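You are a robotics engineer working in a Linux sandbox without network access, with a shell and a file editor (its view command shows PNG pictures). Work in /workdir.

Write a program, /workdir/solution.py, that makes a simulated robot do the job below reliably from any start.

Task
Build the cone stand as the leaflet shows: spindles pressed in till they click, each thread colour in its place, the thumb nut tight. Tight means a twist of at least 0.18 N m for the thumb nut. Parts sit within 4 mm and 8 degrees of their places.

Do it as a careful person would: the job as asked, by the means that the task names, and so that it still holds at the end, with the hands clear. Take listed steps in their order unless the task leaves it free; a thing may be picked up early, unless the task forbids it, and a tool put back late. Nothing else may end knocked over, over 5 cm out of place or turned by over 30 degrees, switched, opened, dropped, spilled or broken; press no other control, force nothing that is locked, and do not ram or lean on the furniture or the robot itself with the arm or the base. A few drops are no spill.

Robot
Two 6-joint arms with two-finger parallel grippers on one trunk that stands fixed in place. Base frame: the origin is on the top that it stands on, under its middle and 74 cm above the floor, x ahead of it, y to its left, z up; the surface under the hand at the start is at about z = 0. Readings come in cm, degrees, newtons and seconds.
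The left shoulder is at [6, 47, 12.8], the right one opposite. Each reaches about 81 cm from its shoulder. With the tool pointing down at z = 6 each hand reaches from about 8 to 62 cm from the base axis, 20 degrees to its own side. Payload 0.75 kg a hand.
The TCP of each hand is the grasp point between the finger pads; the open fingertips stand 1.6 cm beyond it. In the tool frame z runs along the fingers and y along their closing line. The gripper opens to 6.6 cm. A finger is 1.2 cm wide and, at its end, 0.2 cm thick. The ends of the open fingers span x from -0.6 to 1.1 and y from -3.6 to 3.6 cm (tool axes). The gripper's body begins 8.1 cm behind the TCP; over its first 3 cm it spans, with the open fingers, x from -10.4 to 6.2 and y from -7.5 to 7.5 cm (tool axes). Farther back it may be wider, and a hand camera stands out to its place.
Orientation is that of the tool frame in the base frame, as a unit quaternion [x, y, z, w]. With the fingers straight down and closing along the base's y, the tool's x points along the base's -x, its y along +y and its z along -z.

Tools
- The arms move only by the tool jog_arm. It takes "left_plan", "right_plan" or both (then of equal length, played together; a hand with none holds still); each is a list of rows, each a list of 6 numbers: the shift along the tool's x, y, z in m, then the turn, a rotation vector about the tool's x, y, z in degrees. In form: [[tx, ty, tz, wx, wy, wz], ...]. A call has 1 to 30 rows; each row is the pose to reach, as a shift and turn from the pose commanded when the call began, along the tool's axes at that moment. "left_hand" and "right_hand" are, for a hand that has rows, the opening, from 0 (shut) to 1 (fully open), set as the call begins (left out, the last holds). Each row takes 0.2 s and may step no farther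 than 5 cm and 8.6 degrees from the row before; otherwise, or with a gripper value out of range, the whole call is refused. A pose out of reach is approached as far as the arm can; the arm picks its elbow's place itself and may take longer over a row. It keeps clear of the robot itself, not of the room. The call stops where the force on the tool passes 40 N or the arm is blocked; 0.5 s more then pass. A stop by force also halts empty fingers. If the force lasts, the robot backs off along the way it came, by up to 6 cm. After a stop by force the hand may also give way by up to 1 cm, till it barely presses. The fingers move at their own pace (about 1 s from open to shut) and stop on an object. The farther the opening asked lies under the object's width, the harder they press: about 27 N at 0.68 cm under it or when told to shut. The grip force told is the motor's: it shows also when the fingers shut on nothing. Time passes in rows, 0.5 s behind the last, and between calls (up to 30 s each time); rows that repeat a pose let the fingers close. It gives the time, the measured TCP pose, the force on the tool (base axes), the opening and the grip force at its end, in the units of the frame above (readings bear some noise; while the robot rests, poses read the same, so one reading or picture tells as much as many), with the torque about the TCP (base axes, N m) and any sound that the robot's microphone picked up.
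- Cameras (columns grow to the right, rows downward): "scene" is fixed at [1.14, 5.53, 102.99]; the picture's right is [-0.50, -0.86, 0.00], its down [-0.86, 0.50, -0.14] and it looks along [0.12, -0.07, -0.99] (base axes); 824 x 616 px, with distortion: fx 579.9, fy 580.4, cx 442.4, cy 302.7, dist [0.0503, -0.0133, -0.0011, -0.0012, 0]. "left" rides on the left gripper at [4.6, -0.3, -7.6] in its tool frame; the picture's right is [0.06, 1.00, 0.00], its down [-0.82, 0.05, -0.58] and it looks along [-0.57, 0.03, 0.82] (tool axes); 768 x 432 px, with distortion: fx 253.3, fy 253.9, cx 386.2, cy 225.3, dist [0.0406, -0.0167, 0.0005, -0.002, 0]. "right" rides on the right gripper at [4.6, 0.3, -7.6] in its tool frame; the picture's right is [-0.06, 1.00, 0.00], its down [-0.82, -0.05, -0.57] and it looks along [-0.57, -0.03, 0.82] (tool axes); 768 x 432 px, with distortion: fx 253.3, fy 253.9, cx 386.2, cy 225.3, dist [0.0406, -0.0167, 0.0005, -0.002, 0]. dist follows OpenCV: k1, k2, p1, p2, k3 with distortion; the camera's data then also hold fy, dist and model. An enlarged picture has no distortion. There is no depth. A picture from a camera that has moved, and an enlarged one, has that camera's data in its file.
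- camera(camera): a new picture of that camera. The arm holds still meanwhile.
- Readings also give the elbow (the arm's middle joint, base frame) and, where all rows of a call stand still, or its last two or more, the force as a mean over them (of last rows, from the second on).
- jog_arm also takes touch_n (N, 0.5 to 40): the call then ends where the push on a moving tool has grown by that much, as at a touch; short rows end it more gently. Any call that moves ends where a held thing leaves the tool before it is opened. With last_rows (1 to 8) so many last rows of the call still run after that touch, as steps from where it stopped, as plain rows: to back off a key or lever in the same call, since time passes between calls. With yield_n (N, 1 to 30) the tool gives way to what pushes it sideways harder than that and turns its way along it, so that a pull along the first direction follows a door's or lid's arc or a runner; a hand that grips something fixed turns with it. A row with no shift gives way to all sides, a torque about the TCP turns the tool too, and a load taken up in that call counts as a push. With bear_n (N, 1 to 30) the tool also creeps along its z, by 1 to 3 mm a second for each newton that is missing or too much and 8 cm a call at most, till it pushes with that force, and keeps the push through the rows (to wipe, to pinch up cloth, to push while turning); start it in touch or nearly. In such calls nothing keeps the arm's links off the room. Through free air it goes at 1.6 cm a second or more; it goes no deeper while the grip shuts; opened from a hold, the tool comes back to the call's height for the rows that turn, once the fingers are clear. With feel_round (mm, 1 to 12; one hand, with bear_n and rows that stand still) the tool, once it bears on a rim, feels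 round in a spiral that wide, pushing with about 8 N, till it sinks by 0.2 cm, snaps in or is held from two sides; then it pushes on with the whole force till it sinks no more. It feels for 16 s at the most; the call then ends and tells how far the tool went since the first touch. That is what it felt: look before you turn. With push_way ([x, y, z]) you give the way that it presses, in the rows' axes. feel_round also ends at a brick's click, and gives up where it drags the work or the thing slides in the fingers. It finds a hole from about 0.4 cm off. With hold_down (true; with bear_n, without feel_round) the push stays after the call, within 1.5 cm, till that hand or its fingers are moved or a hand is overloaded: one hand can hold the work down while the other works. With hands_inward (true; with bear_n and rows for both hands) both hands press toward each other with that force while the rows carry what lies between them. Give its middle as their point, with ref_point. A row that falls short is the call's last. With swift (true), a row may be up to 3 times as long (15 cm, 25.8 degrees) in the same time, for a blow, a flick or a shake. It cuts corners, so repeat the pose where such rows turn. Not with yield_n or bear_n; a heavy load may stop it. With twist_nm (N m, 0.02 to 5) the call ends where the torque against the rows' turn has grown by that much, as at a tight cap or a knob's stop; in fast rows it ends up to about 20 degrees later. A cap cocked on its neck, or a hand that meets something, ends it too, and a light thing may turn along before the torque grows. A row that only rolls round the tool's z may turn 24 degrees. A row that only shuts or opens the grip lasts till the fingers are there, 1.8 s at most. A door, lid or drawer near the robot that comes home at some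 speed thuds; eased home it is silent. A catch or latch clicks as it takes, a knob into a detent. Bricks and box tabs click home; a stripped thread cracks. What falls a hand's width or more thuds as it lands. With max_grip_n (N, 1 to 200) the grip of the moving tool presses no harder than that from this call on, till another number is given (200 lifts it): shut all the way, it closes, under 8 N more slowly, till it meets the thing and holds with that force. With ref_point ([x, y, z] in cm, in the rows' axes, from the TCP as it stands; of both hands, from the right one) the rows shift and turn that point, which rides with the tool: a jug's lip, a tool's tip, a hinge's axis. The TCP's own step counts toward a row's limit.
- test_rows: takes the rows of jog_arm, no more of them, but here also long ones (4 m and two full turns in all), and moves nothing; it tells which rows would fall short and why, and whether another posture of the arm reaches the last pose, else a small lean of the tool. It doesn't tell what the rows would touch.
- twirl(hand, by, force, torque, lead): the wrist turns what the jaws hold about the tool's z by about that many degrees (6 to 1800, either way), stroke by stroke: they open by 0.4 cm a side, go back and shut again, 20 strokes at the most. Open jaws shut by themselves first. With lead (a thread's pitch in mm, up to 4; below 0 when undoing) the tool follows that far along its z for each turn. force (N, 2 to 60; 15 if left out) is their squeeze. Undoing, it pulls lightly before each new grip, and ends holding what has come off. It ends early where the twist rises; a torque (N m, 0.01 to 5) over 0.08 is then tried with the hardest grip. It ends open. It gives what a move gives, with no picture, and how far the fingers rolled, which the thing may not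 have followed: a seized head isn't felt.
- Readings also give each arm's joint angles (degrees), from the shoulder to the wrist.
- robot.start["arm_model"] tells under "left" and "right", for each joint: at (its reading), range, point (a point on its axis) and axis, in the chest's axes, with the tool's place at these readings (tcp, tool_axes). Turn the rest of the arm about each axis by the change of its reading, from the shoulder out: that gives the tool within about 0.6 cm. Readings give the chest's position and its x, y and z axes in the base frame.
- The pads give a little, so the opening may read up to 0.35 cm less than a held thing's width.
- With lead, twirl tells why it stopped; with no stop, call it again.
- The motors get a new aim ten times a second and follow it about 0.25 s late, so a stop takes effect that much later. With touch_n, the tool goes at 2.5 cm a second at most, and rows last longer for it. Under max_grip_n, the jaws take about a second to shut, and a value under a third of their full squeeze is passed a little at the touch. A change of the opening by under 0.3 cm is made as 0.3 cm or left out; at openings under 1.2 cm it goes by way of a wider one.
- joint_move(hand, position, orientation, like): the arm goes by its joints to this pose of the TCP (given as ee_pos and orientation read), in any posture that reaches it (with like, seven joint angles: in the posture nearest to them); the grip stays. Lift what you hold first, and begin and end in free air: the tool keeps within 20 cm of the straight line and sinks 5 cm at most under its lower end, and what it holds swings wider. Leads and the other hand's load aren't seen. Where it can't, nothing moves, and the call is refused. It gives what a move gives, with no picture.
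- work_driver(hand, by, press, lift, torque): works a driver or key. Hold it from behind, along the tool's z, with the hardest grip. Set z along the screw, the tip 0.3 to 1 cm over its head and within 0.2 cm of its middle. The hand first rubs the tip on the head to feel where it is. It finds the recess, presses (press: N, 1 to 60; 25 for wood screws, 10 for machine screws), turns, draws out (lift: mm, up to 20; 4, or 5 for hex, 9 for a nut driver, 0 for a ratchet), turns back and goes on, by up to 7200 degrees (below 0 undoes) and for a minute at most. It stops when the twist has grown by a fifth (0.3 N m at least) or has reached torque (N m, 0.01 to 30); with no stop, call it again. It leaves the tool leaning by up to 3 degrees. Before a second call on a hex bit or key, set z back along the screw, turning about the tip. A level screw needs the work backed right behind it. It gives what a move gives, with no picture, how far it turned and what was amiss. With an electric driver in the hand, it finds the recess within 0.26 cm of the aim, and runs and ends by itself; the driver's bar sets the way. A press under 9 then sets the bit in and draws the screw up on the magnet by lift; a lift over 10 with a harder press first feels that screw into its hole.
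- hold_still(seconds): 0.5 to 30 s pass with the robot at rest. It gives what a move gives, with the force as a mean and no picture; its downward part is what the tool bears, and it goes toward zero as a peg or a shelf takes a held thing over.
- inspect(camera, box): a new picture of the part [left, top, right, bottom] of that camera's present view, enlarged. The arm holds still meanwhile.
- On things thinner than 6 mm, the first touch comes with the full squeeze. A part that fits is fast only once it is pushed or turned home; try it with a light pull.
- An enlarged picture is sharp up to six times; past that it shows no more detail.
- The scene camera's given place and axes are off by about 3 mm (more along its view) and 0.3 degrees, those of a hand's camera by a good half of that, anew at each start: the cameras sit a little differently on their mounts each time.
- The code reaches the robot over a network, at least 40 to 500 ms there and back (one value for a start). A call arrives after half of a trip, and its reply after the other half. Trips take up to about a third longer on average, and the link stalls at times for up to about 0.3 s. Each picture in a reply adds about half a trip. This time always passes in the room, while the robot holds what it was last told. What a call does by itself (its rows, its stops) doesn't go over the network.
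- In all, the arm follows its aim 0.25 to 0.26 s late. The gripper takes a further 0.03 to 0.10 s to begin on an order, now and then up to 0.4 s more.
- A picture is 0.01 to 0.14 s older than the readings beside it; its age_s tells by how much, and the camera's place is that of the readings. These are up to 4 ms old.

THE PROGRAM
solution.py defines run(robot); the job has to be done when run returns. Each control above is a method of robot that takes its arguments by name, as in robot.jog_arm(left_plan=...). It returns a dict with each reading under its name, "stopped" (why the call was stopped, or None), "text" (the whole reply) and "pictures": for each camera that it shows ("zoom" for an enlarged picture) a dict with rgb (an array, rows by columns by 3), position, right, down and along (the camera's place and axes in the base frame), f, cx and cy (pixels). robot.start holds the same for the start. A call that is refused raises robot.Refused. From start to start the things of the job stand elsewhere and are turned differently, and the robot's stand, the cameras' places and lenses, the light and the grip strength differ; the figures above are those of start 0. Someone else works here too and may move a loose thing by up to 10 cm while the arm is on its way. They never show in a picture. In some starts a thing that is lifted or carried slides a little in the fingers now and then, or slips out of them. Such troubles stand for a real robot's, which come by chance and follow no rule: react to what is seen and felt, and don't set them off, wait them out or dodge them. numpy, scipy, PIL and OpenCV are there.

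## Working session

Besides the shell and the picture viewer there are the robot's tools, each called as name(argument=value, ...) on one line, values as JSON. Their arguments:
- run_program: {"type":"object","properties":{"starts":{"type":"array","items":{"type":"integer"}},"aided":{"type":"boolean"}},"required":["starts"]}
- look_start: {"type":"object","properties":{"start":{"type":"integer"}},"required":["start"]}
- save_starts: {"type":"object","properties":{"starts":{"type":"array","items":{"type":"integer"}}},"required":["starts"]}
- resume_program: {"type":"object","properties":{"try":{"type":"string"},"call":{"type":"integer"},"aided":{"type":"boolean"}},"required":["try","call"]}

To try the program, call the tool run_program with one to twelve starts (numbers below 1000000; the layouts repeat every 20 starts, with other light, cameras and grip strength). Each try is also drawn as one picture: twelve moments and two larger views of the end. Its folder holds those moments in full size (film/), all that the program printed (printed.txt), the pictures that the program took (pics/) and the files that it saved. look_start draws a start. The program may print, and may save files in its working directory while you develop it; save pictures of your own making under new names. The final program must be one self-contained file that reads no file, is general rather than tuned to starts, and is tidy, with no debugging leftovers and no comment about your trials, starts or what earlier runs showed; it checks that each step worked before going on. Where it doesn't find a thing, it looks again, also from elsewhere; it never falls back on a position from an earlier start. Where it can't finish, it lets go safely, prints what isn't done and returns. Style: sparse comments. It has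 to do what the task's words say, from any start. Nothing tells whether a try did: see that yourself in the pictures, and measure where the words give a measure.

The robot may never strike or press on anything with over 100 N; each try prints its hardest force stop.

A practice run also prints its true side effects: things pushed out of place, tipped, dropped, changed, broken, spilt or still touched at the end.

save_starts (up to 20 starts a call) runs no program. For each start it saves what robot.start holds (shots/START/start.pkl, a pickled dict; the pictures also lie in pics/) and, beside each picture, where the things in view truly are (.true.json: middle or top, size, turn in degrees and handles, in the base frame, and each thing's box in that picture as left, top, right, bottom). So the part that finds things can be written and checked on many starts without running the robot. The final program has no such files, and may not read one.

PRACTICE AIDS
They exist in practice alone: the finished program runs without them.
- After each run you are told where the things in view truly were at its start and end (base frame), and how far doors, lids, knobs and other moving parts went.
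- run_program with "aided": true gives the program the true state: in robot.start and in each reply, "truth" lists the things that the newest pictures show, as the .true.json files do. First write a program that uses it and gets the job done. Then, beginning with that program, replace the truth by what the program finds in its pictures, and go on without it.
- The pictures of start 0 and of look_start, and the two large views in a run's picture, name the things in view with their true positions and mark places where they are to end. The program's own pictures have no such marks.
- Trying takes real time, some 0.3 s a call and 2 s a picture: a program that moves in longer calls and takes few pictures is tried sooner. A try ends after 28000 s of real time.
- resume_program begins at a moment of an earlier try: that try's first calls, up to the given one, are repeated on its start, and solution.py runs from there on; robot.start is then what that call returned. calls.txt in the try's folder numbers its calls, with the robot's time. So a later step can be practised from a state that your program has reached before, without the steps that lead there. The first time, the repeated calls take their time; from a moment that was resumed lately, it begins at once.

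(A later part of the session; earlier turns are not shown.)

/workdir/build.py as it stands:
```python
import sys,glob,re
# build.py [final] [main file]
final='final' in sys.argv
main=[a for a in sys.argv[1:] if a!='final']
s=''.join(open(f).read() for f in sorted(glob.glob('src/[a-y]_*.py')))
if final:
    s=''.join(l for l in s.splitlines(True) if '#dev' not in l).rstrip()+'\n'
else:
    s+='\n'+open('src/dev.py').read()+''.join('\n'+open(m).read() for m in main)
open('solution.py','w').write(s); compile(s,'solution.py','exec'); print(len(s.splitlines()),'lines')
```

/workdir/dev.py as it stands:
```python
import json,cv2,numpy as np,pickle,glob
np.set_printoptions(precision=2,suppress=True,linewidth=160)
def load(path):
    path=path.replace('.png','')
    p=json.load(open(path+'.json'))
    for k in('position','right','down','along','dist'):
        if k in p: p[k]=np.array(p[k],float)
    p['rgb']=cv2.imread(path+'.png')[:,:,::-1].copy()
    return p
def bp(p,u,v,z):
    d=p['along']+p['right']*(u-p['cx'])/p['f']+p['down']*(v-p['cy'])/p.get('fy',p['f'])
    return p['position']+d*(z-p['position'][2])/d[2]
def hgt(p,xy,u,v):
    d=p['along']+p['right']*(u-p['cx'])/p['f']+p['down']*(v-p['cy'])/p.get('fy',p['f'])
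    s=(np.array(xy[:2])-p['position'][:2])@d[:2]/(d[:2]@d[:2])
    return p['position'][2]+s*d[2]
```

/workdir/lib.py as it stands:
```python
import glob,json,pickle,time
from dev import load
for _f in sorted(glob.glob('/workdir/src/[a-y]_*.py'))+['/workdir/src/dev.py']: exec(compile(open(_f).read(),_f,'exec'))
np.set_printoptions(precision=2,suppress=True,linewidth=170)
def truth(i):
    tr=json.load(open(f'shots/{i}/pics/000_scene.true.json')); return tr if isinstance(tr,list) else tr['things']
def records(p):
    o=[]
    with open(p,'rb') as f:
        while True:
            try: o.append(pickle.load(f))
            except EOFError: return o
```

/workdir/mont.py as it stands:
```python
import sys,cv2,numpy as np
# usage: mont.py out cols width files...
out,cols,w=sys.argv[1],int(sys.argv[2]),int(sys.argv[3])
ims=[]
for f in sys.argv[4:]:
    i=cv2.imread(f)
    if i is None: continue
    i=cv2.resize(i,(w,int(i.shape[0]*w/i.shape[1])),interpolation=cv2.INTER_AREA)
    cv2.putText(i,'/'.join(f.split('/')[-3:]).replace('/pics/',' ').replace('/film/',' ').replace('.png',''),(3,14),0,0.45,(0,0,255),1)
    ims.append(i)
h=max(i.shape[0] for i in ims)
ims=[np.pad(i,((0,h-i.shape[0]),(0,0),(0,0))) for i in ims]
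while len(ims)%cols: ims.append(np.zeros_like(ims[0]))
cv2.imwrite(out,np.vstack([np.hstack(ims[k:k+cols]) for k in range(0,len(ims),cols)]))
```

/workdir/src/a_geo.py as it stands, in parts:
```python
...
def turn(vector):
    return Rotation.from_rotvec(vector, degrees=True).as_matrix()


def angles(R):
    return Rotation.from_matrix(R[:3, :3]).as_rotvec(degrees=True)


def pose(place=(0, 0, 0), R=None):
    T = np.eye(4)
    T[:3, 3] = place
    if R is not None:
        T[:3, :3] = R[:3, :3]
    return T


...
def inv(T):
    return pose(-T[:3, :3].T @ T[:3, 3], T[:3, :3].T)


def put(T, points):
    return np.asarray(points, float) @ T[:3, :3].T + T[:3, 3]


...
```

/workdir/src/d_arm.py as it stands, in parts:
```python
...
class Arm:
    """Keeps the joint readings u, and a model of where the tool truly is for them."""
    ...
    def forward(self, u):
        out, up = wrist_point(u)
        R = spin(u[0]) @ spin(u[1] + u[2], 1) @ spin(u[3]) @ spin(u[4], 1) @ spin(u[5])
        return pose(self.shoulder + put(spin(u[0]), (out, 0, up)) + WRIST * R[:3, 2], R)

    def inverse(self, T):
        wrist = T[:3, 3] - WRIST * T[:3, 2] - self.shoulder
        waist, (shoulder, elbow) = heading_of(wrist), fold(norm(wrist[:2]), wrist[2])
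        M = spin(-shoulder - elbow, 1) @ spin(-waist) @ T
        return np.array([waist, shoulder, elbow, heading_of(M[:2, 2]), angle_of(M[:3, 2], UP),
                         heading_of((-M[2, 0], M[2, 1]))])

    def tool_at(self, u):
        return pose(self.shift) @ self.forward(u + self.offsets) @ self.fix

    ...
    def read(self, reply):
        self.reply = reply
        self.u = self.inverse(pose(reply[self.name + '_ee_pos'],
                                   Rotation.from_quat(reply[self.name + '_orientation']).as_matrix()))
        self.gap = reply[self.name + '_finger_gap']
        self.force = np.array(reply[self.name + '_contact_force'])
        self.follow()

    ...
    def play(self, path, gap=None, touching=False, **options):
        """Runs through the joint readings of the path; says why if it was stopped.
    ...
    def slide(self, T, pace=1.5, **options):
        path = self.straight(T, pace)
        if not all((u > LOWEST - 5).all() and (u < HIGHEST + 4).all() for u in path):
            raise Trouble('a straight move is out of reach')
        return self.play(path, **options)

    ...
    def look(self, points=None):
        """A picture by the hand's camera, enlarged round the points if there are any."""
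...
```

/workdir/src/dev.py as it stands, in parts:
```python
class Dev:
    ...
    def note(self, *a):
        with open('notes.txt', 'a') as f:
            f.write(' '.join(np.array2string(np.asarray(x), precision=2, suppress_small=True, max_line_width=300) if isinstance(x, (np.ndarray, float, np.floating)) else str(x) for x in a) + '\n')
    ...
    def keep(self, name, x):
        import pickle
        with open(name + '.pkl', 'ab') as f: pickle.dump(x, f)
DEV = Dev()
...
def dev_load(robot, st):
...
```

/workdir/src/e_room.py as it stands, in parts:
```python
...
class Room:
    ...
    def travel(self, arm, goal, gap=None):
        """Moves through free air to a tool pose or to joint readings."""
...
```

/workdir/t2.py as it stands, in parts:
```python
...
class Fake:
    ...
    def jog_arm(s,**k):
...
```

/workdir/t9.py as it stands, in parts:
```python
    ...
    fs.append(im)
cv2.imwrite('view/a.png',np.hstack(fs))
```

```bash
cd /workdir; cat > t10.py <<'E'
from lib import *
import sys
m=records('runs/%s/moves.pkl'%sys.argv[1]); a,b=int(sys.argv[2]),int(sys.argv[3])
f=lambda v:' '.join('%5.2f'%x for x in v)
for k,(name,before,part,sl,u,opt,rep) in enumerate(m):
    if a<=k<b and name==sys.argv[4]: print('%3d n%2d'%(k,len(part)),'ask',f((part[-1]-before[0])[:5]),'|',''.join('-0+'[int(s)+1] for s in before[1]),''.join('-0+'[int(s)+1] for s in sl),'| miss',f((u-part[-1])[:5]),'| F',' '.join('%4.1f'%x for x in rep[name+'_contact_force']))
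E
python3 t10.py 010_start19 24 66 left; python3 mont.py view/a.jpg 2 600 runs/010_start3/f00[134]_spindle_0.jpg runs/010_start3/pics/036_right.png
```

```text
 24 n 2 ask  0.00  0.37  0.00  0.28 -0.10 | --++-- -+++-+ | miss -0.13 -0.10  0.71  0.42 -0.46 | F -2.2  5.7 -1.1
 25 n 2 ask  0.00 -0.24  0.00 -0.08 -0.10 | -+++-+ --+--+ | miss -0.02  0.36 -1.29 -0.04  1.20 | F -0.3  1.2 -0.5
 26 n 2 ask  0.00  0.33  0.00 -0.04 -0.17 | --+--+ -++--+ | miss  0.02 -0.20  0.41 -0.10 -0.77 | F  1.0 -2.4  1.3
 27 n 2 ask  0.00 -0.05  0.00  0.06  0.46 | -++--+ -++++- | miss -0.00  0.44 -0.30  0.05  0.59 | F  0.1  1.1  0.5
 28 n 2 ask  0.00 -0.25  0.00 -0.05 -0.37 | -++++- --+--- | miss  0.01 -0.11  1.01 -0.22 -0.81 | F  4.5 -11.1  0.3
 29 n 2 ask  0.00 -0.40  0.00  0.20  0.01 | --+--- --++-- | miss -0.06  0.39 -0.38  0.11  0.45 | F  3.7 -8.3 -0.3
 30 n 5 ask  0.00  0.99  0.00  0.05 -0.62 | --++-- -+++-- | miss -0.01 -0.74 -0.20  0.20 -0.29 | F  1.9 -1.5  1.0
 31 n 4 ask  0.00 -0.84 -1.56 -0.26  2.60 | -+++-- ----++ | miss  0.00 -0.24  0.44  0.09 -0.64 | F -0.4  0.7 -3.0
 32 n 5 ask  1.83 -0.18  0.36 -6.33  0.08 | ----++ +-+-++ | miss  0.01 -0.09  0.08 -0.06  0.32 | F  3.1 -6.9 -0.4
 33 n 3 ask -0.00  0.14  1.52 -0.00 -1.75 | +-+-++ +++--+ | miss  0.03 -0.17  0.20 -0.09 -0.11 | F -3.0  3.9 -0.8
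 34 n 2 ask  0.00  0.45  0.00 -0.00 -0.18 | +++--+ +++--+ | miss  0.04 -0.47  0.04 -0.06  0.01 | F -3.2  5.5 -0.7
 35 n 2 ask  0.00  0.45  0.00 -0.05 -0.04 | +++--+ +++--+ | miss  0.06 -0.13  0.25 -0.18 -0.24 | F -2.6  4.8 -0.4
 36 n 2 ask  0.00 -0.01  0.00 -0.01  0.12 | +++--+ +++-++ | miss  0.13  0.04 -0.00 -0.19 -0.14 | F -0.2  0.5  0.1
 37 n 2 ask  0.00 -0.01  0.00 -0.15  0.14 | +++-++ +++-++ | miss  0.01  0.34 -0.03  0.22  0.40 | F -5.0 10.0 -2.7
 38 n 2 ask  0.00 -0.31  0.00 -0.23 -0.38 | +++-++ +-+--+ | miss  0.02  0.17  0.13 -0.08 -0.72 | F  4.1 -10.7  0.7
 39 n 2 ask  0.00 -0.06  0.00  0.02  0.55 | +-+--+ +-+-++ | miss -0.02 -0.16  0.22  0.06  0.04 | F  4.3 -11.8 -0.4
 40 n 5 ask  0.00  1.07  0.00 -0.01 -0.61 | +-+-++ +++--+ | miss  0.03 -0.79 -0.02 -0.08  0.04 | F  0.1  1.1  0.9
 41 n 4 ask -0.28 -0.34 -2.65  0.75  2.97 | +++--+ ---++- | miss  0.01  0.38 -0.59 -0.04  0.58 | F  0.6 -0.9 -3.9
 42 n 2 ask -0.01 -0.38  0.59  0.04 -0.58 | ---++- --++-- | miss -0.10 -0.37  0.48  0.09 -0.38 | F  4.9 -11.2  0.7
 43 n 4 ask  0.32  0.37  1.28 -0.38 -1.06 | --++-- +++--+ | miss -0.21 -0.42  0.55  0.33 -0.49 | F  2.2 -5.4  1.7
 44 n 2 ask  0.00  0.52  0.00  0.22 -0.08 | +++--+ ++++-+ | miss  0.19 -0.52  0.25 -0.44  0.03 | F -0.2  0.0  0.2
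 45 n 2 ask  0.00  0.40  0.00 -0.05 -0.22 | ++++-+ +++--+ | miss  0.03 -0.10 -0.19 -0.05 -0.19 | F  1.4 -1.4  1.3
 46 n 2 ask  0.00  0.21  0.00 -0.08  0.42 | +++--+ +++-++ | miss  0.04  0.47 -0.10 -0.07  0.62 | F  0.1 -2.5  3.7
 47 n 2 ask  0.00 -0.42  0.00 -0.02 -0.54 | +++-++ +-+--+ | miss  0.02  0.29 -0.75 -0.14  0.93 | F -3.0  4.9 -2.9
 48 n 2 ask  0.00  0.03  0.00  0.09 -0.33 | +-+--+ +-++-+ | miss  0.00 -0.01 -0.16 -0.02  0.11 | F -2.5  3.4 -1.8
 49 n 5 ask  0.00  1.32  0.00  0.01 -0.46 | +-++-+ ++++-+ | miss -0.00 -0.81  0.39  0.36 -1.06 | F  0.2  1.2  5.1
 50 n 4 ask -0.03 -0.97 -1.75 -0.24  3.03 | ++++-+ +---++ | miss  0.13  0.31  0.58  0.08 -1.25 | F  0.2 -1.1 -3.9
 51 n 2 ask -0.29 -0.08 -1.02 -0.02  1.45 | +---++ ----+- | miss -0.07  0.00 -0.24  0.14  0.14 | F  0.2  0.4 -2.7
 52 n 4 ask -0.10 -0.82  3.73 -0.27 -3.40 | ----+- --+--- | miss  0.15  0.33 -0.52 -0.35  0.64 | F  5.3 -11.3  0.2
 53 n 2 ask  0.00  0.31  0.00 -0.05 -0.35 | --+--- -++--- | miss  0.00 -0.60  0.56  0.00 -0.07 | F -2.5  4.6 -0.9
 54 n 2 ask  0.00  0.32  0.00 -0.02 -0.37 | -++--- -++--- | miss -0.05  0.18 -0.39  0.13  0.57 | F -3.3  8.5 -1.7
 55 n 2 ask  0.00  0.02  0.00  0.02 -0.18 | -++--- -++--- | miss  0.06  0.01  0.03 -0.40 -0.28 | F -0.9  2.9  0.4
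 56 n 2 ask  0.00 -0.03  0.00  0.23  0.26 | -++--- -++++- | miss -0.06  0.01  0.02  0.43  0.10 | F -2.2  6.1 -1.3
 57 n 2 ask  0.00  0.02  0.00 -0.27 -0.12 | -++++- -++--- | miss  0.02  0.18  0.18  0.10 -0.48 | F  2.2 -4.8  1.0
 58 n 2 ask  0.00 -0.31  0.00 -0.16  0.35 | -++--- --+-+- | miss -0.13  0.04  0.50  0.02  0.25 | F  2.9 -5.0 -2.4
 59 n 5 ask  0.00  0.90  0.00  0.31 -1.13 | --+-+- -+++-- | miss -0.06 -0.46 -0.74 -0.07  0.33 | F -2.0  5.7 -1.0
 60 n 4 ask  0.11 -0.92 -1.43 -0.02  2.32 | -+++-- +---+- | miss  0.00 -0.16 -0.35 -0.24  0.00 | F -1.0  0.9 -3.7
 61 n 2 ask  0.16 -0.07  0.77  0.17 -0.19 | +---+- +-++-- | miss -0.00 -0.33  0.18 -0.07 -0.40 | F  4.6 -10.3  1.5
 62 n 4 ask  0.17  0.48  1.26 -0.38 -1.22 | +-++-- +++--+ | miss -0.03 -0.60  0.96  0.20 -0.46 | F  0.8 -3.2  0.8
 63 n 2 ask  0.00  0.51  0.00 -0.14 -0.45 | +++--+ +++--+ | miss  0.05 -0.16 -0.10 -0.05  0.51 | F -2.6  5.8 -0.2
 64 n 2 ask  0.00  0.04  0.00 -0.07 -0.37 | +++--+ +++--+ | miss  0.03 -0.08  0.14 -0.48 -0.21 | F -3.3  5.7 -0.5
 65 n 2 ask  0.00  0.20  0.00  0.38  0.04 | +++--+ +++++- | miss  0.01 -0.15  0.31  0.23 -0.14 | F -2.1  6.0 -0.8
```

View /workdir/view/a.jpg

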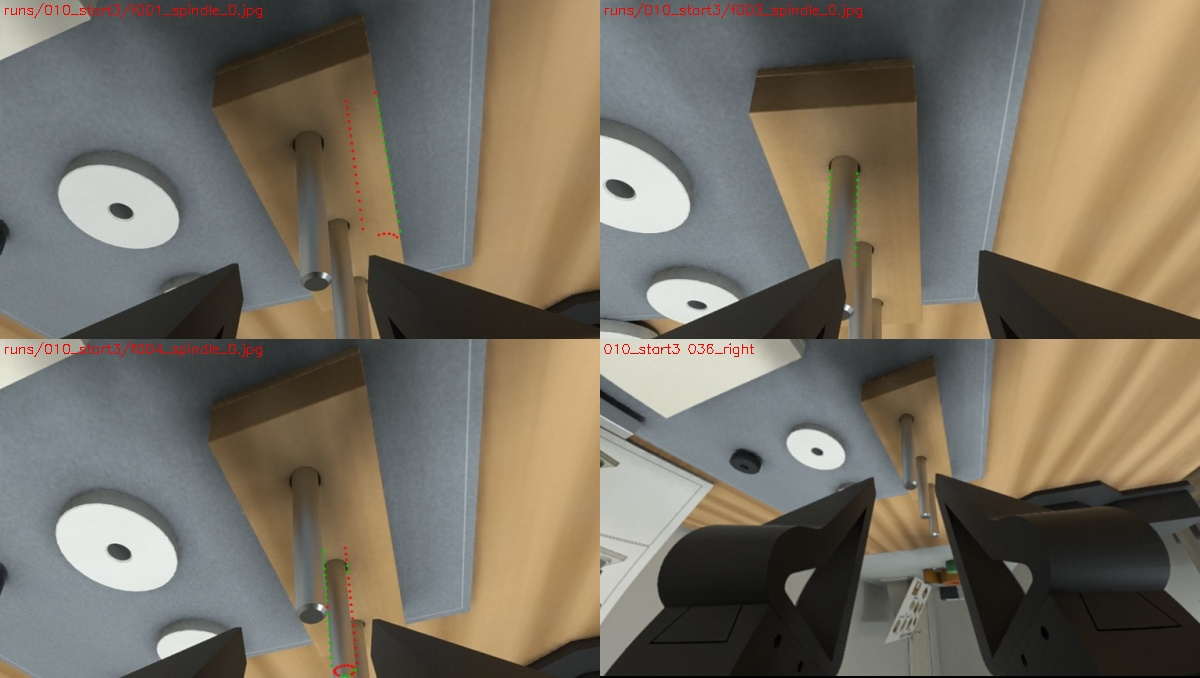

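```bash
cd /workdir; cat > resume.py <<'E'
import sys,pickle,base64,subprocess
# resume.py run tag main : embeds a saved state as STATE
raw=open('runs/%s/state_%s.pkl'%(sys.argv[1],sys.argv[2]),'rb').read()
open('/tmp/state_src.py','w').write('import pickle,base64\nSTATE = pickle.loads(base64.b64decode(%r))\n'%base64.b64encode(raw))
subprocess.run(['python3','build.py','/tmp/state_src.py',sys.argv[3]]); print('call',pickle.loads(raw)['calls'])
E
cat > m_osc.py <<'E'
@dev_guard
def run(robot):
    room = dev_load(robot, STATE); L, R = room.arms
    u0 = np.array([-64.5, 13, 107.5, -3, 40, 10.])
    f = lambda v: ' '.join('%5.2f' % x for x in v)
    def show(tag, ref): DEV.note(tag, '%.2f' % L.reply['time'], f((L.u - ref)[:5]), '| F', f(L.force), '| tip', f(put(L.forward(L.u), (0, 0, 5)) - put(L.forward(ref), (0, 0, 5))))
    def rest(ref, n=4):
        for _ in range(n):
            L.read(robot.hold_still(seconds=0.5)); show('   hold', ref)
    room.travel(L, u0 + (0, -8, 0, 0, 8, 0), 0); L.slide(L.tool_at(u0), 0.6); show('slide', u0); rest(u0)
    for d in ((0, 0, 0, 0, .4, 0), (0, 0, 0, 0, -.4, 0), (0, .4, 0, 0, -.2, 0), (0, -.4, 0, 0, .2, 0)):
        ref = L.u + d; L.play([ref] * 2); show('step ' + str(d), ref); rest(ref, 3)
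    for d in ((0, .4, 0, 0, -.2, 0), (0, 0, 0, 0, .4, 0), (0, .4, 0, 0, -.2, 0)):
        ref = L.u + d; L.play(list(np.linspace(L.u, ref, 5)[1:]) + [ref] * 4); show('slow ' + str(d), ref); rest(ref, 2)
E
python3 resume.py 010_start19 ready m_osc.py
```

```text
1397 lines
call 25
```

resume_program(try="010_start19", call=25)

```text
start 19: the program ran to its end; ended at 95 s after 31 calls; force stops 0; side effects: none; picture: runs/011_start19/film.png
truly, at the start (base frame, cm): cone stand base middle [33.2, -2.7, 3.3], turned -91.0 degrees; foam pad middle [46.4, 24.3, 1.0], turned -27.0 degrees; cone holder middle [16.0, -22.2, 2.9], turned 57.0 degrees; thread cone middle [32.1, -19.7, 5.4], turned -161.0 degrees; foam pad middle [29.2, 16.3, 1.1], turned -90.0 degrees; cone holder middle [23.5, -26.6, 2.9], turned -74.0 degrees; thread cone middle [43.1, -21.1, 5.4], turned -80.0 degrees; foam pad middle [35.5, 29.9, 1.1], turned -144.0 degrees; cone holder middle [16.7, -32.9, 2.9], turned 153.0 degrees; thread cone middle [30.5, -32.6, 5.4], turned 174.0 degrees; square mast middle [42.7, -1.8, 2.0], turned 14.0 degrees; thread guide bar middle [17.2, -2.2, 1.2], turned 90.0 degrees; steel spindle middle [19.7, 25.3, 5.4], turned 90.0 degrees; steel spindle middle [19.7, 20.5, 5.4], turned 90.0 degrees; steel spindle middle [19.7, 15.7, 5.4], turned 90.0 degrees; thumb nut middle [35.8, 13.5, 1.4], turned -105.0 degrees
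truly, at the end (base frame, cm): cone stand base middle [33.2, -2.7, 3.3], turned -91.0 degrees; foam pad middle [46.4, 24.3, 1.0], turned -27.0 degrees; cone holder middle [16.0, -22.2, 2.9], turned 57.0 degrees; thread cone middle [32.1, -19.7, 5.4], turned -161.0 degrees; foam pad middle [29.2, 16.3, 1.1], turned -90.0 degrees; cone holder middle [23.5, -26.6, 2.9], turned -74.0 degrees; thread cone middle [43.1, -21.1, 5.4], turned -80.0 degrees; foam pad middle [35.5, 29.9, 1.1], turned -144.0 degrees; cone holder middle [16.7, -32.9, 2.9], turned 153.0 degrees; thread cone middle [30.5, -32.6, 5.4], turned 174.0 degrees; square mast middle [42.7, -1.8, 2.0], turned 14.0 degrees; thread guide bar middle [17.2, -2.2, 1.2], turned 90.0 degrees; steel spindle middle [19.7, 25.3, 5.4], turned 90.0 degrees; steel spindle middle [19.7, 20.5, 5.4], turned 90.0 degrees; steel spindle middle [19.7, 15.7, 5.4], turned 90.0 degrees; thumb nut middle [35.8, 13.5, 1.4], turned -105.0 degrees
```

```bash
cd /workdir; cat runs/011*/notes.txt
```

```text
slide 61.50 -0.12  0.29 -0.25 -0.15  0.22 | F -2.30  3.40  0.90 | tip -0.12 -0.09 -0.12
   hold 62.50 -0.09  0.26 -0.19 -0.26  0.03 | F -1.80  3.30  0.00 | tip -0.10 -0.12 -0.10
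   hold 63.60 -0.08  0.27 -0.23 -0.26  0.06 | F -1.80  3.40  0.50 | tip -0.09 -0.13 -0.09
   hold 64.70 -0.07  0.31 -0.30 -0.26  0.10 | F -2.20  3.50 -0.50 | tip -0.07 -0.15 -0.08
   hold 65.70 -0.04  0.32 -0.35 -0.27  0.14 | F -2.20  2.60  0.30 | tip -0.05 -0.16 -0.07
step (0, 0, 0, 0, 0.4, 0) 66.70  0.04 -0.07  0.11  0.16 -0.37 | F  0.30  0.90  0.50 | tip  0.11 -0.05  0.04
   hold 67.90  0.01  0.03 -0.07  0.41 -0.09 | F  0.20  1.70 -0.10 | tip  0.15 -0.02  0.03
   hold 69.00  0.01  0.03 -0.07  0.41 -0.09 | F  0.60 -0.30  0.70 | tip  0.15 -0.02  0.03
   hold 70.00  0.01  0.03 -0.07  0.41 -0.09 | F  0.00  0.30 -0.10 | tip  0.15 -0.02  0.03
step (0, 0, 0, 0, -0.4, 0) 71.00  0.01 -0.03  0.06 -0.07  0.20 | F -1.10  1.10  1.10 | tip -0.06  0.10 -0.04
   hold 72.00  0.02 -0.02  0.02 -0.07  0.23 | F -0.80  0.90 -0.20 | tip -0.05  0.09 -0.03
   hold 73.10 -0.01 -0.05  0.10  0.00  0.07 | F -1.10  2.20 -0.10 | tip -0.05  0.08 -0.03
   hold 74.10 -0.00 -0.06  0.05  0.00  0.13 | F -0.80  0.90  0.20 | tip -0.04  0.07  0.00
step (0, 0.4, 0, 0, -0.2, 0) 75.10  0.09 -0.14 -0.08 -0.51 -0.11 | F -1.10  2.10  0.60 | tip -0.00 -0.15  0.18
   hold 76.10  0.09 -0.13 -0.07 -0.51 -0.13 | F -0.10  1.80  0.50 | tip -0.00 -0.15  0.17
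   hold 77.20  0.08 -0.10 -0.09 -0.51 -0.14 | F -1.00  1.80  1.00 | tip -0.00 -0.16  0.16
   hold 78.20  0.10 -0.10 -0.10 -0.52 -0.14 | F -1.30  1.40  2.20 | tip  0.01 -0.16  0.16
step (0, -0.4, 0, 0, 0.2, 0) 79.20 -0.05  0.32 -0.02  0.27  0.10 | F  2.00 -1.90 -1.90 | tip -0.01  0.10 -0.27
   hold 80.20 -0.01  0.29 -0.01  0.09  0.07 | F  0.90 -1.90 -1.70 | tip -0.02  0.08 -0.24
   hold 81.30  0.01  0.28 -0.04  0.09  0.11 | F  0.90 -1.40 -2.50 | tip -0.01  0.08 -0.22
   hold 82.30 -0.01  0.31 -0.19  0.11  0.23 | F  0.10  0.20 -1.60 | tip  0.00  0.03 -0.17
slow (0, 0.4, 0, 0, -0.2, 0) 84.50 -0.07 -0.29  0.15  0.29  0.03 | F -1.30  2.90  0.50 | tip -0.01  0.07  0.14
   hold 85.60 -0.06 -0.26  0.12  0.29  0.04 | F -1.20  2.70 -0.10 | tip  0.00  0.06  0.14
   hold 86.60 -0.06 -0.26  0.12  0.29  0.04 | F -0.60  2.60  1.70 | tip  0.00  0.06  0.14
slow (0, 0, 0, 0, 0.4, 0) 88.80  0.07  0.06 -0.07 -0.19 -0.43 | F -0.40 -0.50  2.50 | tip  0.10 -0.19  0.06
   hold 89.80  0.07  0.05 -0.04 -0.20 -0.46 | F -0.40  1.10  1.60 | tip  0.10 -0.18  0.05
   hold 90.90  0.07  0.06 -0.03 -0.20 -0.48 | F -0.60 -0.40  1.70 | tip  0.10 -0.18  0.04
slow (0, 0.4, 0, 0, -0.2, 0) 93.00  0.01 -0.27  0.12  0.07 -0.42 | F  0.30 -0.50  1.70 | tip  0.09 -0.11  0.21
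   hold 94.10  0.00 -0.27  0.17  0.07 -0.46 | F  0.40  0.10  1.90 | tip  0.08 -0.10  0.19
   hold 95.10  0.01 -0.27  0.21  0.07 -0.50 | F -0.10  0.30  0.70 | tip  0.08 -0.09  0.17
```

```bash
cd /workdir; cat > m_osc.py <<'E'
@dev_guard
def run(robot):
    room = dev_load(robot, STATE); L, R = room.arms
    u0 = np.array([-64.5, 13, 107.5, -3, 40, 10.])
    room.travel(L, u0 + (0, -8, 0, 0, 8, 0), 0); L.slide(L.tool_at(u0), 0.6)
    c = u0.copy()
    def go(d):
        nonlocal c
        ch = inv(L.forward(c)) @ L.forward(c + d); c = c + d
        L.read(robot.jog_arm(left_plan=[(ch[:3, 3] / 100).tolist() + angles(ch).tolist()] * 2))
        DEV.keep('osc', (c, L.u, L.reply['left_joint angles'], L.force, L.reply['left_ft_torque'], L.reply['left_ee_pos'], L.reply['left_orientation']))
    for j, step in ((4, .2), (3, .2), (1, .2), (2, .2), (0, .15)):
        for s in [1] * 8 + [-1] * 12 + [1] * 4 + [0] * 3:
            go(np.eye(6)[j] * step * s)
E
python3 resume.py 010_start19 ready m_osc.py
```

```text
1397 lines
call 25
```

resume_program(try="010_start19", call=25)

```text
start 19: the program ran to its end; ended at 192 s after 137 calls; force stops 0; side effects: none; picture: runs/012_start19/film.png
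truly, at the start (base frame, cm): cone stand base middle [33.2, -2.7, 3.3], turned -91.0 degrees; foam pad middle [46.4, 24.3, 1.0], turned -27.0 degrees; cone holder middle [16.0, -22.2, 2.9], turned 57.0 degrees; thread cone middle [32.1, -19.7, 5.4], turned -161.0 degrees; foam pad middle [29.2, 16.3, 1.1], turned -90.0 degrees; cone holder middle [23.5, -26.6, 2.9], turned -74.0 degrees; thread cone middle [43.1, -21.1, 5.4], turned -80.0 degrees; foam pad middle [35.5, 29.9, 1.1], turned -144.0 degrees; cone holder middle [16.7, -32.9, 2.9], turned 153.0 degrees; thread cone middle [30.5, -32.6, 5.4], turned 174.0 degrees; square mast middle [42.7, -1.8, 2.0], turned 14.0 degrees; thread guide bar middle [17.2, -2.2, 1.2], turned 90.0 degrees; steel spindle middle [19.7, 25.3, 5.4], turned 90.0 degrees; steel spindle middle [19.7, 20.5, 5.4], turned 90.0 degrees; steel spindle middle [19.7, 15.7, 5.4], turned 90.0 degrees; thumb nut middle [35.8, 13.5, 1.4], turned -105.0 degrees
truly, at the end (base frame, cm): cone stand base middle [33.2, -2.7, 3.3], turned -91.0 degrees; foam pad middle [46.4, 24.3, 1.0], turned -27.0 degrees; cone holder middle [16.0, -22.2, 2.9], turned 57.0 degrees; thread cone middle [32.1, -19.7, 5.4], turned -161.0 degrees; foam pad middle [29.2, 16.3, 1.1], turned -90.0 degrees; cone holder middle [23.5, -26.6, 2.9], turned -74.0 degrees; thread cone middle [43.1, -21.1, 5.4], turned -80.0 degrees; foam pad middle [35.5, 29.9, 1.1], turned -144.0 degrees; cone holder middle [16.7, -32.9, 2.9], turned 153.0 degrees; thread cone middle [30.5, -32.6, 5.4], turned 174.0 degrees; square mast middle [42.7, -1.8, 2.0], turned 14.0 degrees; thread guide bar middle [17.2, -2.2, 1.2], turned 90.0 degrees; steel spindle middle [19.7, 25.3, 5.4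], turned 90.0 degrees; steel spindle middle [19.7, 20.5, 5.4], turned 90.0 degrees; steel spindle middle [19.7, 15.7, 5.4], turned 90.0 degrees; thumb nut middle [35.8, 13.5, 1.4], turned -105.0 degrees
```

```bash
cd /workdir; cat > t11.py <<'E'
from lib import *
import sys
r=records(glob.glob('runs/%s*/osc.pkl'%sys.argv[1])[0]); print(r[3][2:])
c=np.array([x[0] for x in r]); u=np.array([x[1] for x in r]); j=np.array([x[2] for x in r])[:,[0,1,3,4,5,6]]*(-1,1,1,1,1,1); F=np.array([x[3] for x in r])
im=np.full((6*150,len(r)*10+20,3),255,np.uint8)
def plot(k,v,col,sc=30):
    cv2.polylines(im,[np.c_[10+10*np.arange(len(v)),75+150*k-sc*v].astype(np.int32)],False,col,1,cv2.LINE_AA)
for k in range(5):
    plot(k,c[:,k]-c[0,k],(0,0,0)); plot(k,u[:,k]-c[0,k],(0,0,255)); 
    d=j[:,k]-j[:,k].mean(); d*=np.sign(d@(u[:,k]-u[:,k].mean())); plot(k,d+u[:,k].mean()-c[0,k],(255,0,0)); cv2.putText(im,'j%d'%k,(0,20+150*k),0,.5,0)
plot(5,F[:,1],(0,0,255),6); plot(5,F[:,2],(0,150,0),6)
cv2.imwrite('view/a.png',im)
E
python3 t11.py 012
```

```text
([64.5, 13.2, 0.0, 107.3, 3.5, 40.3, -10.4], array([-1.5,  3. ,  1. ]), [-0.05, -0.04, 0.02], [24.73, 5.98, 6.58], [0.583, 0.795, -0.096, 0.138])
```

View /workdir/view/a.png

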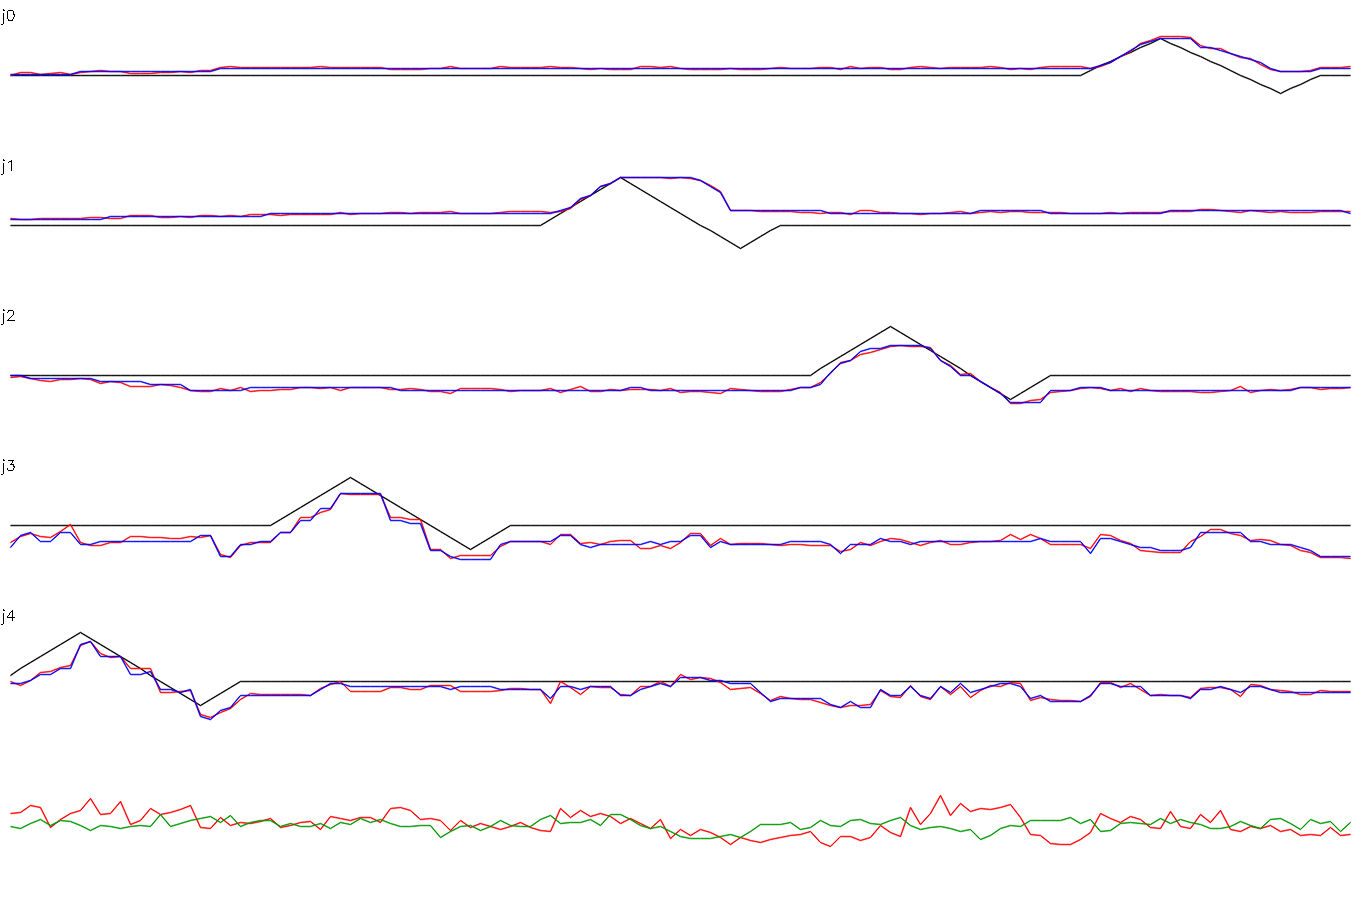

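```bash
cd /workdir; grep -n jog runs/010_start19/calls.txt | sed -n 27,32p; cat runs/010_start19/pics/007_left.json | tr -d '\n ' | cut -c1-400; echo; cat > m_osc.py <<'E'
@dev_guard
def run(robot):
    first = dict(robot.start)
    room = dev_load(robot, STATE); L, R = room.arms
    f = lambda v: ' '.join('%5.2f' % x for x in v)
    L.read(first); ref = L.u.copy(); DEV.note(f(ref), f(L.force))
    for k in range(8):
        L.look(); DEV.note('look', f(L.u - ref))
    for k in range(4):
        L.read(robot.hold_still(seconds=0.5)); DEV.note('hold', L.reply['time'], f(L.u - ref), f(L.force))
    for k in range(6):
        L.read(robot.jog_arm(left_plan=[[0] * 6] * 2)); DEV.note('zero', L.reply['time'], f(L.u - ref), f(L.force))
    for k in range(6):
        L.read(robot.jog_arm(left_plan=[[0] * 6] * 1)); DEV.note('zero1', L.reply['time'], f(L.u - ref), f(L.force))
E
python3 resume.py 010_start19 ready m_osc.py
```

```text
43:43 78.0 s jog_arm
44:44 78.9 s jog_arm
45:45 79.9 s jog_arm
46:46 80.8 s jog_arm
47:47 82.4 s jog_arm
48:48 83.8 s jog_arm
{"position":[25.04,12.02,26.49],"right":[0.8479,0.5297,-0.0194],"down":[0.3541,-0.5388,0.7644],"along":[0.3945,-0.6551,-0.6445],"f":253.3,"cx":386.2,"cy":225.3,"fy":253.9,"dist":[0.0406,-0.0167,0.0005,-0.002,0],"model":"radial","age_s":0.047}

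1397 lines
call 25
```

resume_program(try="010_start19", call=45)

```text
start 19: the program ran to its end; ended at 95 s after 24 calls; force stops 0; side effects: cs pin2 is still touched; picture: runs/013_start19/film.png
truly, at the start (base frame, cm): cone stand base middle [33.2, -2.7, 3.3], turned -91.0 degrees; foam pad middle [46.4, 24.3, 1.0], turned -27.0 degrees; cone holder middle [16.0, -22.2, 2.9], turned 57.0 degrees; thread cone middle [32.1, -19.7, 5.4], turned -161.0 degrees; foam pad middle [29.2, 16.3, 1.1], turned -90.0 degrees; cone holder middle [23.5, -26.6, 2.9], turned -74.0 degrees; thread cone middle [43.1, -21.1, 5.4], turned -80.0 degrees; foam pad middle [35.5, 29.9, 1.1], turned -144.0 degrees; cone holder middle [16.7, -32.9, 2.9], turned 153.0 degrees; thread cone middle [30.5, -32.6, 5.4], turned 174.0 degrees; square mast middle [42.7, -1.8, 2.0], turned 14.0 degrees; thread guide bar middle [17.2, -2.2, 1.2], turned 90.0 degrees; steel spindle middle [19.7, 25.3, 5.4], turned 90.0 degrees; steel spindle middle [19.7, 20.5, 5.4], turned 90.0 degrees; steel spindle middle [19.7, 15.7, 5.4], turned 90.0 degrees; thumb nut middle [35.8, 13.5, 1.4], turned -105.0 degrees
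truly, at the end (base frame, cm): cone stand base middle [33.2, -2.7, 3.3], turned -92.0 degrees; foam pad middle [46.4, 24.3, 1.0], turned -27.0 degrees; cone holder middle [16.0, -22.2, 2.9], turned 57.0 degrees; thread cone middle [32.1, -19.7, 5.4], turned -161.0 degrees; foam pad middle [29.2, 16.3, 1.1], turned -90.0 degrees; cone holder middle [23.5, -26.6, 2.9], turned -74.0 degrees; thread cone middle [43.1, -21.1, 5.4], turned -80.0 degrees; foam pad middle [35.5, 29.9, 1.1], turned -144.0 degrees; cone holder middle [16.7, -32.9, 2.9], turned 153.0 degrees; thread cone middle [30.5, -32.6, 5.4], turned 174.0 degrees; square mast middle [42.7, -1.7, 2.0], turned 11.0 degrees; thread guide bar middle [17.2, -2.2, 1.2], turned 90.0 degrees; steel spindle middle [19.7, 25.4, 5.4], turned 90.0 degrees; steel spindle middle [19.7, 20.6, 5.4], turned 90.0 degrees; steel spindle middle [31.0, -10.5, 7.1], turned 103.0 degrees; thumb nut middle [35.8, 13.5, 1.4], turned -105.0 degrees
```

```bash
cd /workdir; cat runs/013*/notes.txt; tail -28 runs/013*/calls.txt | head -10 | tr '\n' ';'
```

```text
-68.38 48.90 41.08  5.67 70.04 -10.15  4.10 -11.30 -0.60
look -0.06  0.17 -0.37  0.19  0.24 -0.05
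look -0.06  0.16 -0.36  0.19  0.24 -0.05
look -0.06  0.16 -0.36  0.19  0.24 -0.05
look -0.06  0.17 -0.36  0.18  0.24 -0.05
look -0.06  0.16 -0.36  0.19  0.24 -0.05
look -0.06  0.16 -0.36  0.19  0.24 -0.05
look -0.06  0.16 -0.36  0.19  0.24 -0.05
look -0.06  0.16 -0.38  0.18  0.26 -0.04
hold 81.7 -0.02 -0.03 -0.01  0.01  0.03 -0.02  4.40 -10.70 -0.40
hold 82.7 -0.03 -0.04 -0.02  0.01  0.06 -0.02  4.10 -9.90  0.50
hold 83.8 -0.05 -0.03 -0.07  0.01  0.11 -0.04  4.40 -9.40 -0.60
hold 84.8 -0.06 -0.05 -0.08  0.02  0.14 -0.05  4.10 -8.70 -0.10
zero 85.8 -0.07 -0.06 -0.08  0.02  0.14 -0.06  4.40 -9.40  1.00
zero 86.7 -0.08 -0.07 -0.09  0.02  0.17 -0.07  3.40 -8.80 -1.30
zero 87.7 -0.11 -0.20  0.11  0.11  0.01 -0.13  3.40 -8.20  0.20
zero 88.6 -0.12 -0.21  0.09  0.12  0.04 -0.14  3.70 -7.00 -0.50
zero 89.6 -0.12 -0.21  0.07  0.12  0.06 -0.13  3.00 -7.20 -0.10
zero 90.6 -0.13 -0.22  0.06  0.12  0.09 -0.14  2.80 -6.30 -1.20
zero1 91.4 -0.16 -0.30  0.18  0.13  0.04 -0.17  1.90 -7.10 -0.10
zero1 92.1 -0.16 -0.26  0.10  0.13  0.09 -0.17  2.60 -6.20 -0.30
zero1 92.9 -0.17 -0.28  0.11  0.13  0.10 -0.18  2.60 -6.00 -0.60
zero1 93.7 -0.17 -0.28  0.07  0.13  0.14 -0.18  2.50 -6.70 -0.90
zero1 94.4 -0.18 -0.29  0.07  0.13  0.15 -0.18  2.20 -5.60 -0.60
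zero1 95.2 -0.13 -0.27 -0.02  0.02  0.13 -0.11  2.40 -5.50 -0.40
42 76.9 s inspect;43 78.0 s jog_arm;44 78.9 s jog_arm;45 79.9 s jog_arm;46 79.9 s camera;47 80.0 s camera;48 80.1 s camera;49 80.2 s camera;50 80.3 s camera;51 80.4 s camera;
```

```bash
cd /workdir; python3 - <<'E'
from lib import *
m=records('runs/010_start19/moves.pkl')
f=lambda v:' '.join('%6.2f'%x for x in v)
a=Arm.__new__(Arm); a.side=1; a.shoulder=np.array([6,47,12.8]); a.pushed=None
cmd=None; prev=None
for k,(name,before,part,sl,u,opt,rep) in enumerate(m):
    if name!='left': continue
    a.u,a.slack=before; a.pushed=prev if k in(31,41,50,60) else None; prev=part[-1]
    rows,_=a.rows(part); ch=pose(np.array(rows[-1][:3])*100,turn(rows[-1][3:]))
    if cmd is None: cmd=a.forward(a.u)
    cmd=cmd@ch
    j=np.array(rep['left_joint angles'])[[0,1,3,4,5,6]]*(-1,1,1,-1,1,-1)
    if 22<=k<=48: print(k,len(part),'cmd',f(a.inverse(cmd)[1:5]),'| u',f(u[1:5]),'| j',f(j[1:5]),'| lead',f((a.inverse(cmd)-j)[1:5]),rep['left_contact_force'],rep['left_ft_torque'])
E
```

```text
23 3 cmd  47.45  41.21   5.43  70.18 | u  48.38  40.40   5.26  70.77 | j  48.60  40.00   5.20  71.10 | lead  -1.15   1.21   0.23  -0.92 [4.4, -7.3, -0.1] [0.06, 0.03, -0.04]
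24 2 cmd  48.78  41.22   5.72  70.07 | u  48.64  41.11   5.97  70.21 | j  48.70  40.90   5.90  70.40 | lead   0.08   0.32  -0.18  -0.33 [-2.2, 5.7, -1.1] [-0.06, 0.02, 0.02]
25 2 cmd  47.59  41.19   5.51  69.98 | u  48.75  39.82   5.84  71.31 | j  48.80  39.70   5.80  71.30 | lead  -1.21   1.49  -0.29  -1.32 [-0.3, 1.2, -0.5] [0.09, -0.01, 0.06]
26 2 cmd  48.90  41.15   5.48  69.83 | u  48.90  40.22   5.81  70.27 | j  49.00  40.00   5.80  70.50 | lead  -0.10   1.15  -0.32  -0.67 [1.0, -2.4, 1.3] [0.08, 0.04, 0.01]
27 2 cmd  48.90  41.15   5.65  70.46 | u  49.30  39.93   5.91  71.32 | j  49.30  40.00   5.90  71.30 | lead  -0.40   1.15  -0.25  -0.84 [0.1, 1.1, 0.5] [-0.04, 0.03, -0.04]
28 2 cmd  47.68  41.17   5.49  69.91 | u  48.94  40.94   5.64  70.14 | j  49.10  40.70   5.70  70.40 | lead  -1.42   0.47  -0.21  -0.49 [4.5, -11.1, 0.3] [0.09, -0.01, -0.01]
29 2 cmd  47.28  41.17   5.81  69.92 | u  48.93  40.56   5.96  70.60 | j  49.00  40.50   5.90  70.60 | lead  -1.72   0.67  -0.09  -0.68 [3.7, -8.3, -0.3] [0.06, 0.05, -0.05]
30 5 cmd  49.25  41.14   5.85  69.31 | u  49.18  40.36   6.21  69.69 | j  49.20  40.30   6.10  69.80 | lead   0.05   0.84  -0.25  -0.49 [1.9, -1.5, 1.0] [0.11, 0.01, -0.05]
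31 4 cmd  46.64  38.61   5.70  71.72 | u  48.10  39.24   6.04  71.64 | j  48.30  38.90   6.00  71.90 | lead  -1.66  -0.29  -0.30  -0.18 [-0.4, 0.7, -3.0] [-0.04, -0.03, -0.05]
32 5 cmd  46.52  39.83  -0.59  71.82 | u  47.83  39.67  -0.35  72.05 | j  48.00  39.30  -0.40  72.30 | lead  -1.48   0.53  -0.19  -0.48 [3.1, -6.9, -0.4] [0.04, -0.02, 0.04]
33 3 cmd  47.61  41.32  -0.59  69.92 | u  47.96  41.05  -0.33  70.29 | j  48.00  41.00  -0.40  70.30 | lead  -0.39   0.32  -0.19  -0.38 [-3.0, 3.9, -0.8] [-0.07, -0.02, 0.05]
34 2 cmd  48.05  41.32  -0.59  69.74 | u  47.94  41.09  -0.40  70.11 | j  48.00  41.00  -0.40  70.20 | lead   0.05   0.32  -0.19  -0.46 [-3.2, 5.5, -0.7] [0.12, -0.01, 0.03]
35 2 cmd  48.50  41.32  -0.64  69.70 | u  48.26  41.34  -0.63  69.84 | j  48.40  41.00  -0.60  70.10 | lead   0.10   0.32  -0.04  -0.40 [-2.6, 4.8, -0.4] [0.02, -0.04, 0.01]
36 2 cmd  48.50  41.32  -0.64  69.98 | u  48.38  41.15  -0.65  69.90 | j  48.50  41.00  -0.60  70.00 | lead  -0.00   0.32  -0.04  -0.02 [-0.2, 0.5, 0.1] [0.11, 0.02, 0.09]
37 2 cmd  48.50  41.32  -0.79  70.11 | u  48.71  41.12  -0.59  70.44 | j  48.80  41.00  -0.50  70.50 | lead  -0.30   0.32  -0.29  -0.39 [-5.0, 10.0, -2.7] [-0.08, 0.02, 0.06]
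38 2 cmd  47.22  41.34  -1.01  69.56 | u  48.57  41.25  -0.91  69.34 | j  48.80  40.90  -0.80  69.70 | lead  -1.58   0.44  -0.21  -0.14 [4.1, -10.7, 0.7] [0.08, 0.01, 0.03]
39 2 cmd  47.16  41.34  -1.02  70.28 | u  48.35  41.46  -0.82  69.93 | j  48.50  41.20  -0.80  70.10 | lead  -1.34   0.14  -0.22   0.18 [4.3, -11.8, -0.4] [-0.03, 0.04, 0.05]
40 5 cmd  49.14  41.44  -1.02  69.45 | u  48.62  41.44  -0.91  69.36 | j  48.70  41.30  -0.90  69.40 | lead   0.44   0.14  -0.12   0.05 [0.1, 1.1, 0.9] [0.1, 0.01, 0.02]
41 4 cmd  47.18  37.64  -0.23  72.74 | u  48.66  38.20  -0.19  72.91 | j  48.60  38.30  -0.10  72.90 | lead  -1.42  -0.66  -0.13  -0.16 [0.6, -0.9, -3.9] [-0.06, -0.03, -0.06]
42 2 cmd  46.82  39.11  -0.19  72.01 | u  47.91  39.27  -0.06  71.96 | j  48.10  38.90  -0.10  72.20 | lead  -1.28   0.21  -0.09  -0.19 [4.9, -11.2, 0.7] [0.04, 0.03, -0.03]
43 4 cmd  48.07  40.47  -0.69  70.91 | u  48.01  40.81  -0.00  70.50 | j  48.00  40.70  -0.00  70.60 | lead   0.07  -0.23  -0.69   0.31 [2.2, -5.4, 1.7] [0.05, 0.02, 0.01]
44 2 cmd  48.57  40.50  -0.34  70.81 | u  48.00  41.06  -0.22  70.44 | j  48.20  40.70  -0.20  70.70 | lead   0.37  -0.20  -0.14   0.11 [-0.2, 0.0, 0.2] [0.04, -0.02, -0.03]
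45 2 cmd  48.96  40.52  -0.51  70.58 | u  48.31  40.86  -0.32  70.03 | j  48.30  40.80  -0.20  70.10 | lead   0.66  -0.28  -0.31   0.48 [1.4, -1.4, 1.3] [0.07, 0.03, 0.08]
46 2 cmd  49.16  40.54  -0.59  71.15 | u  48.97  40.79  -0.22  70.94 | j  49.00  40.70  -0.20  71.00 | lead   0.16  -0.16  -0.39   0.15 [0.1, -2.5, 3.7] [0.14, 0.09, 0.05]
47 2 cmd  47.80  40.51  -0.59  70.47 | u  48.85  40.05  -0.38  71.34 | j  49.00  39.70  -0.30  71.60 | lead  -1.20   0.81  -0.29  -1.13 [-3.0, 4.9, -2.9] [-0.07, -0.05, 0.03]
48 2 cmd  47.80  40.51  -0.37  70.14 | u  48.87  39.89  -0.30  71.12 | j  49.00  39.70  -0.30  71.20 | lead  -1.20   0.81  -0.07  -1.06 [-2.5, 3.4, -1.8] [0.06, 0.02, -0.05]
```

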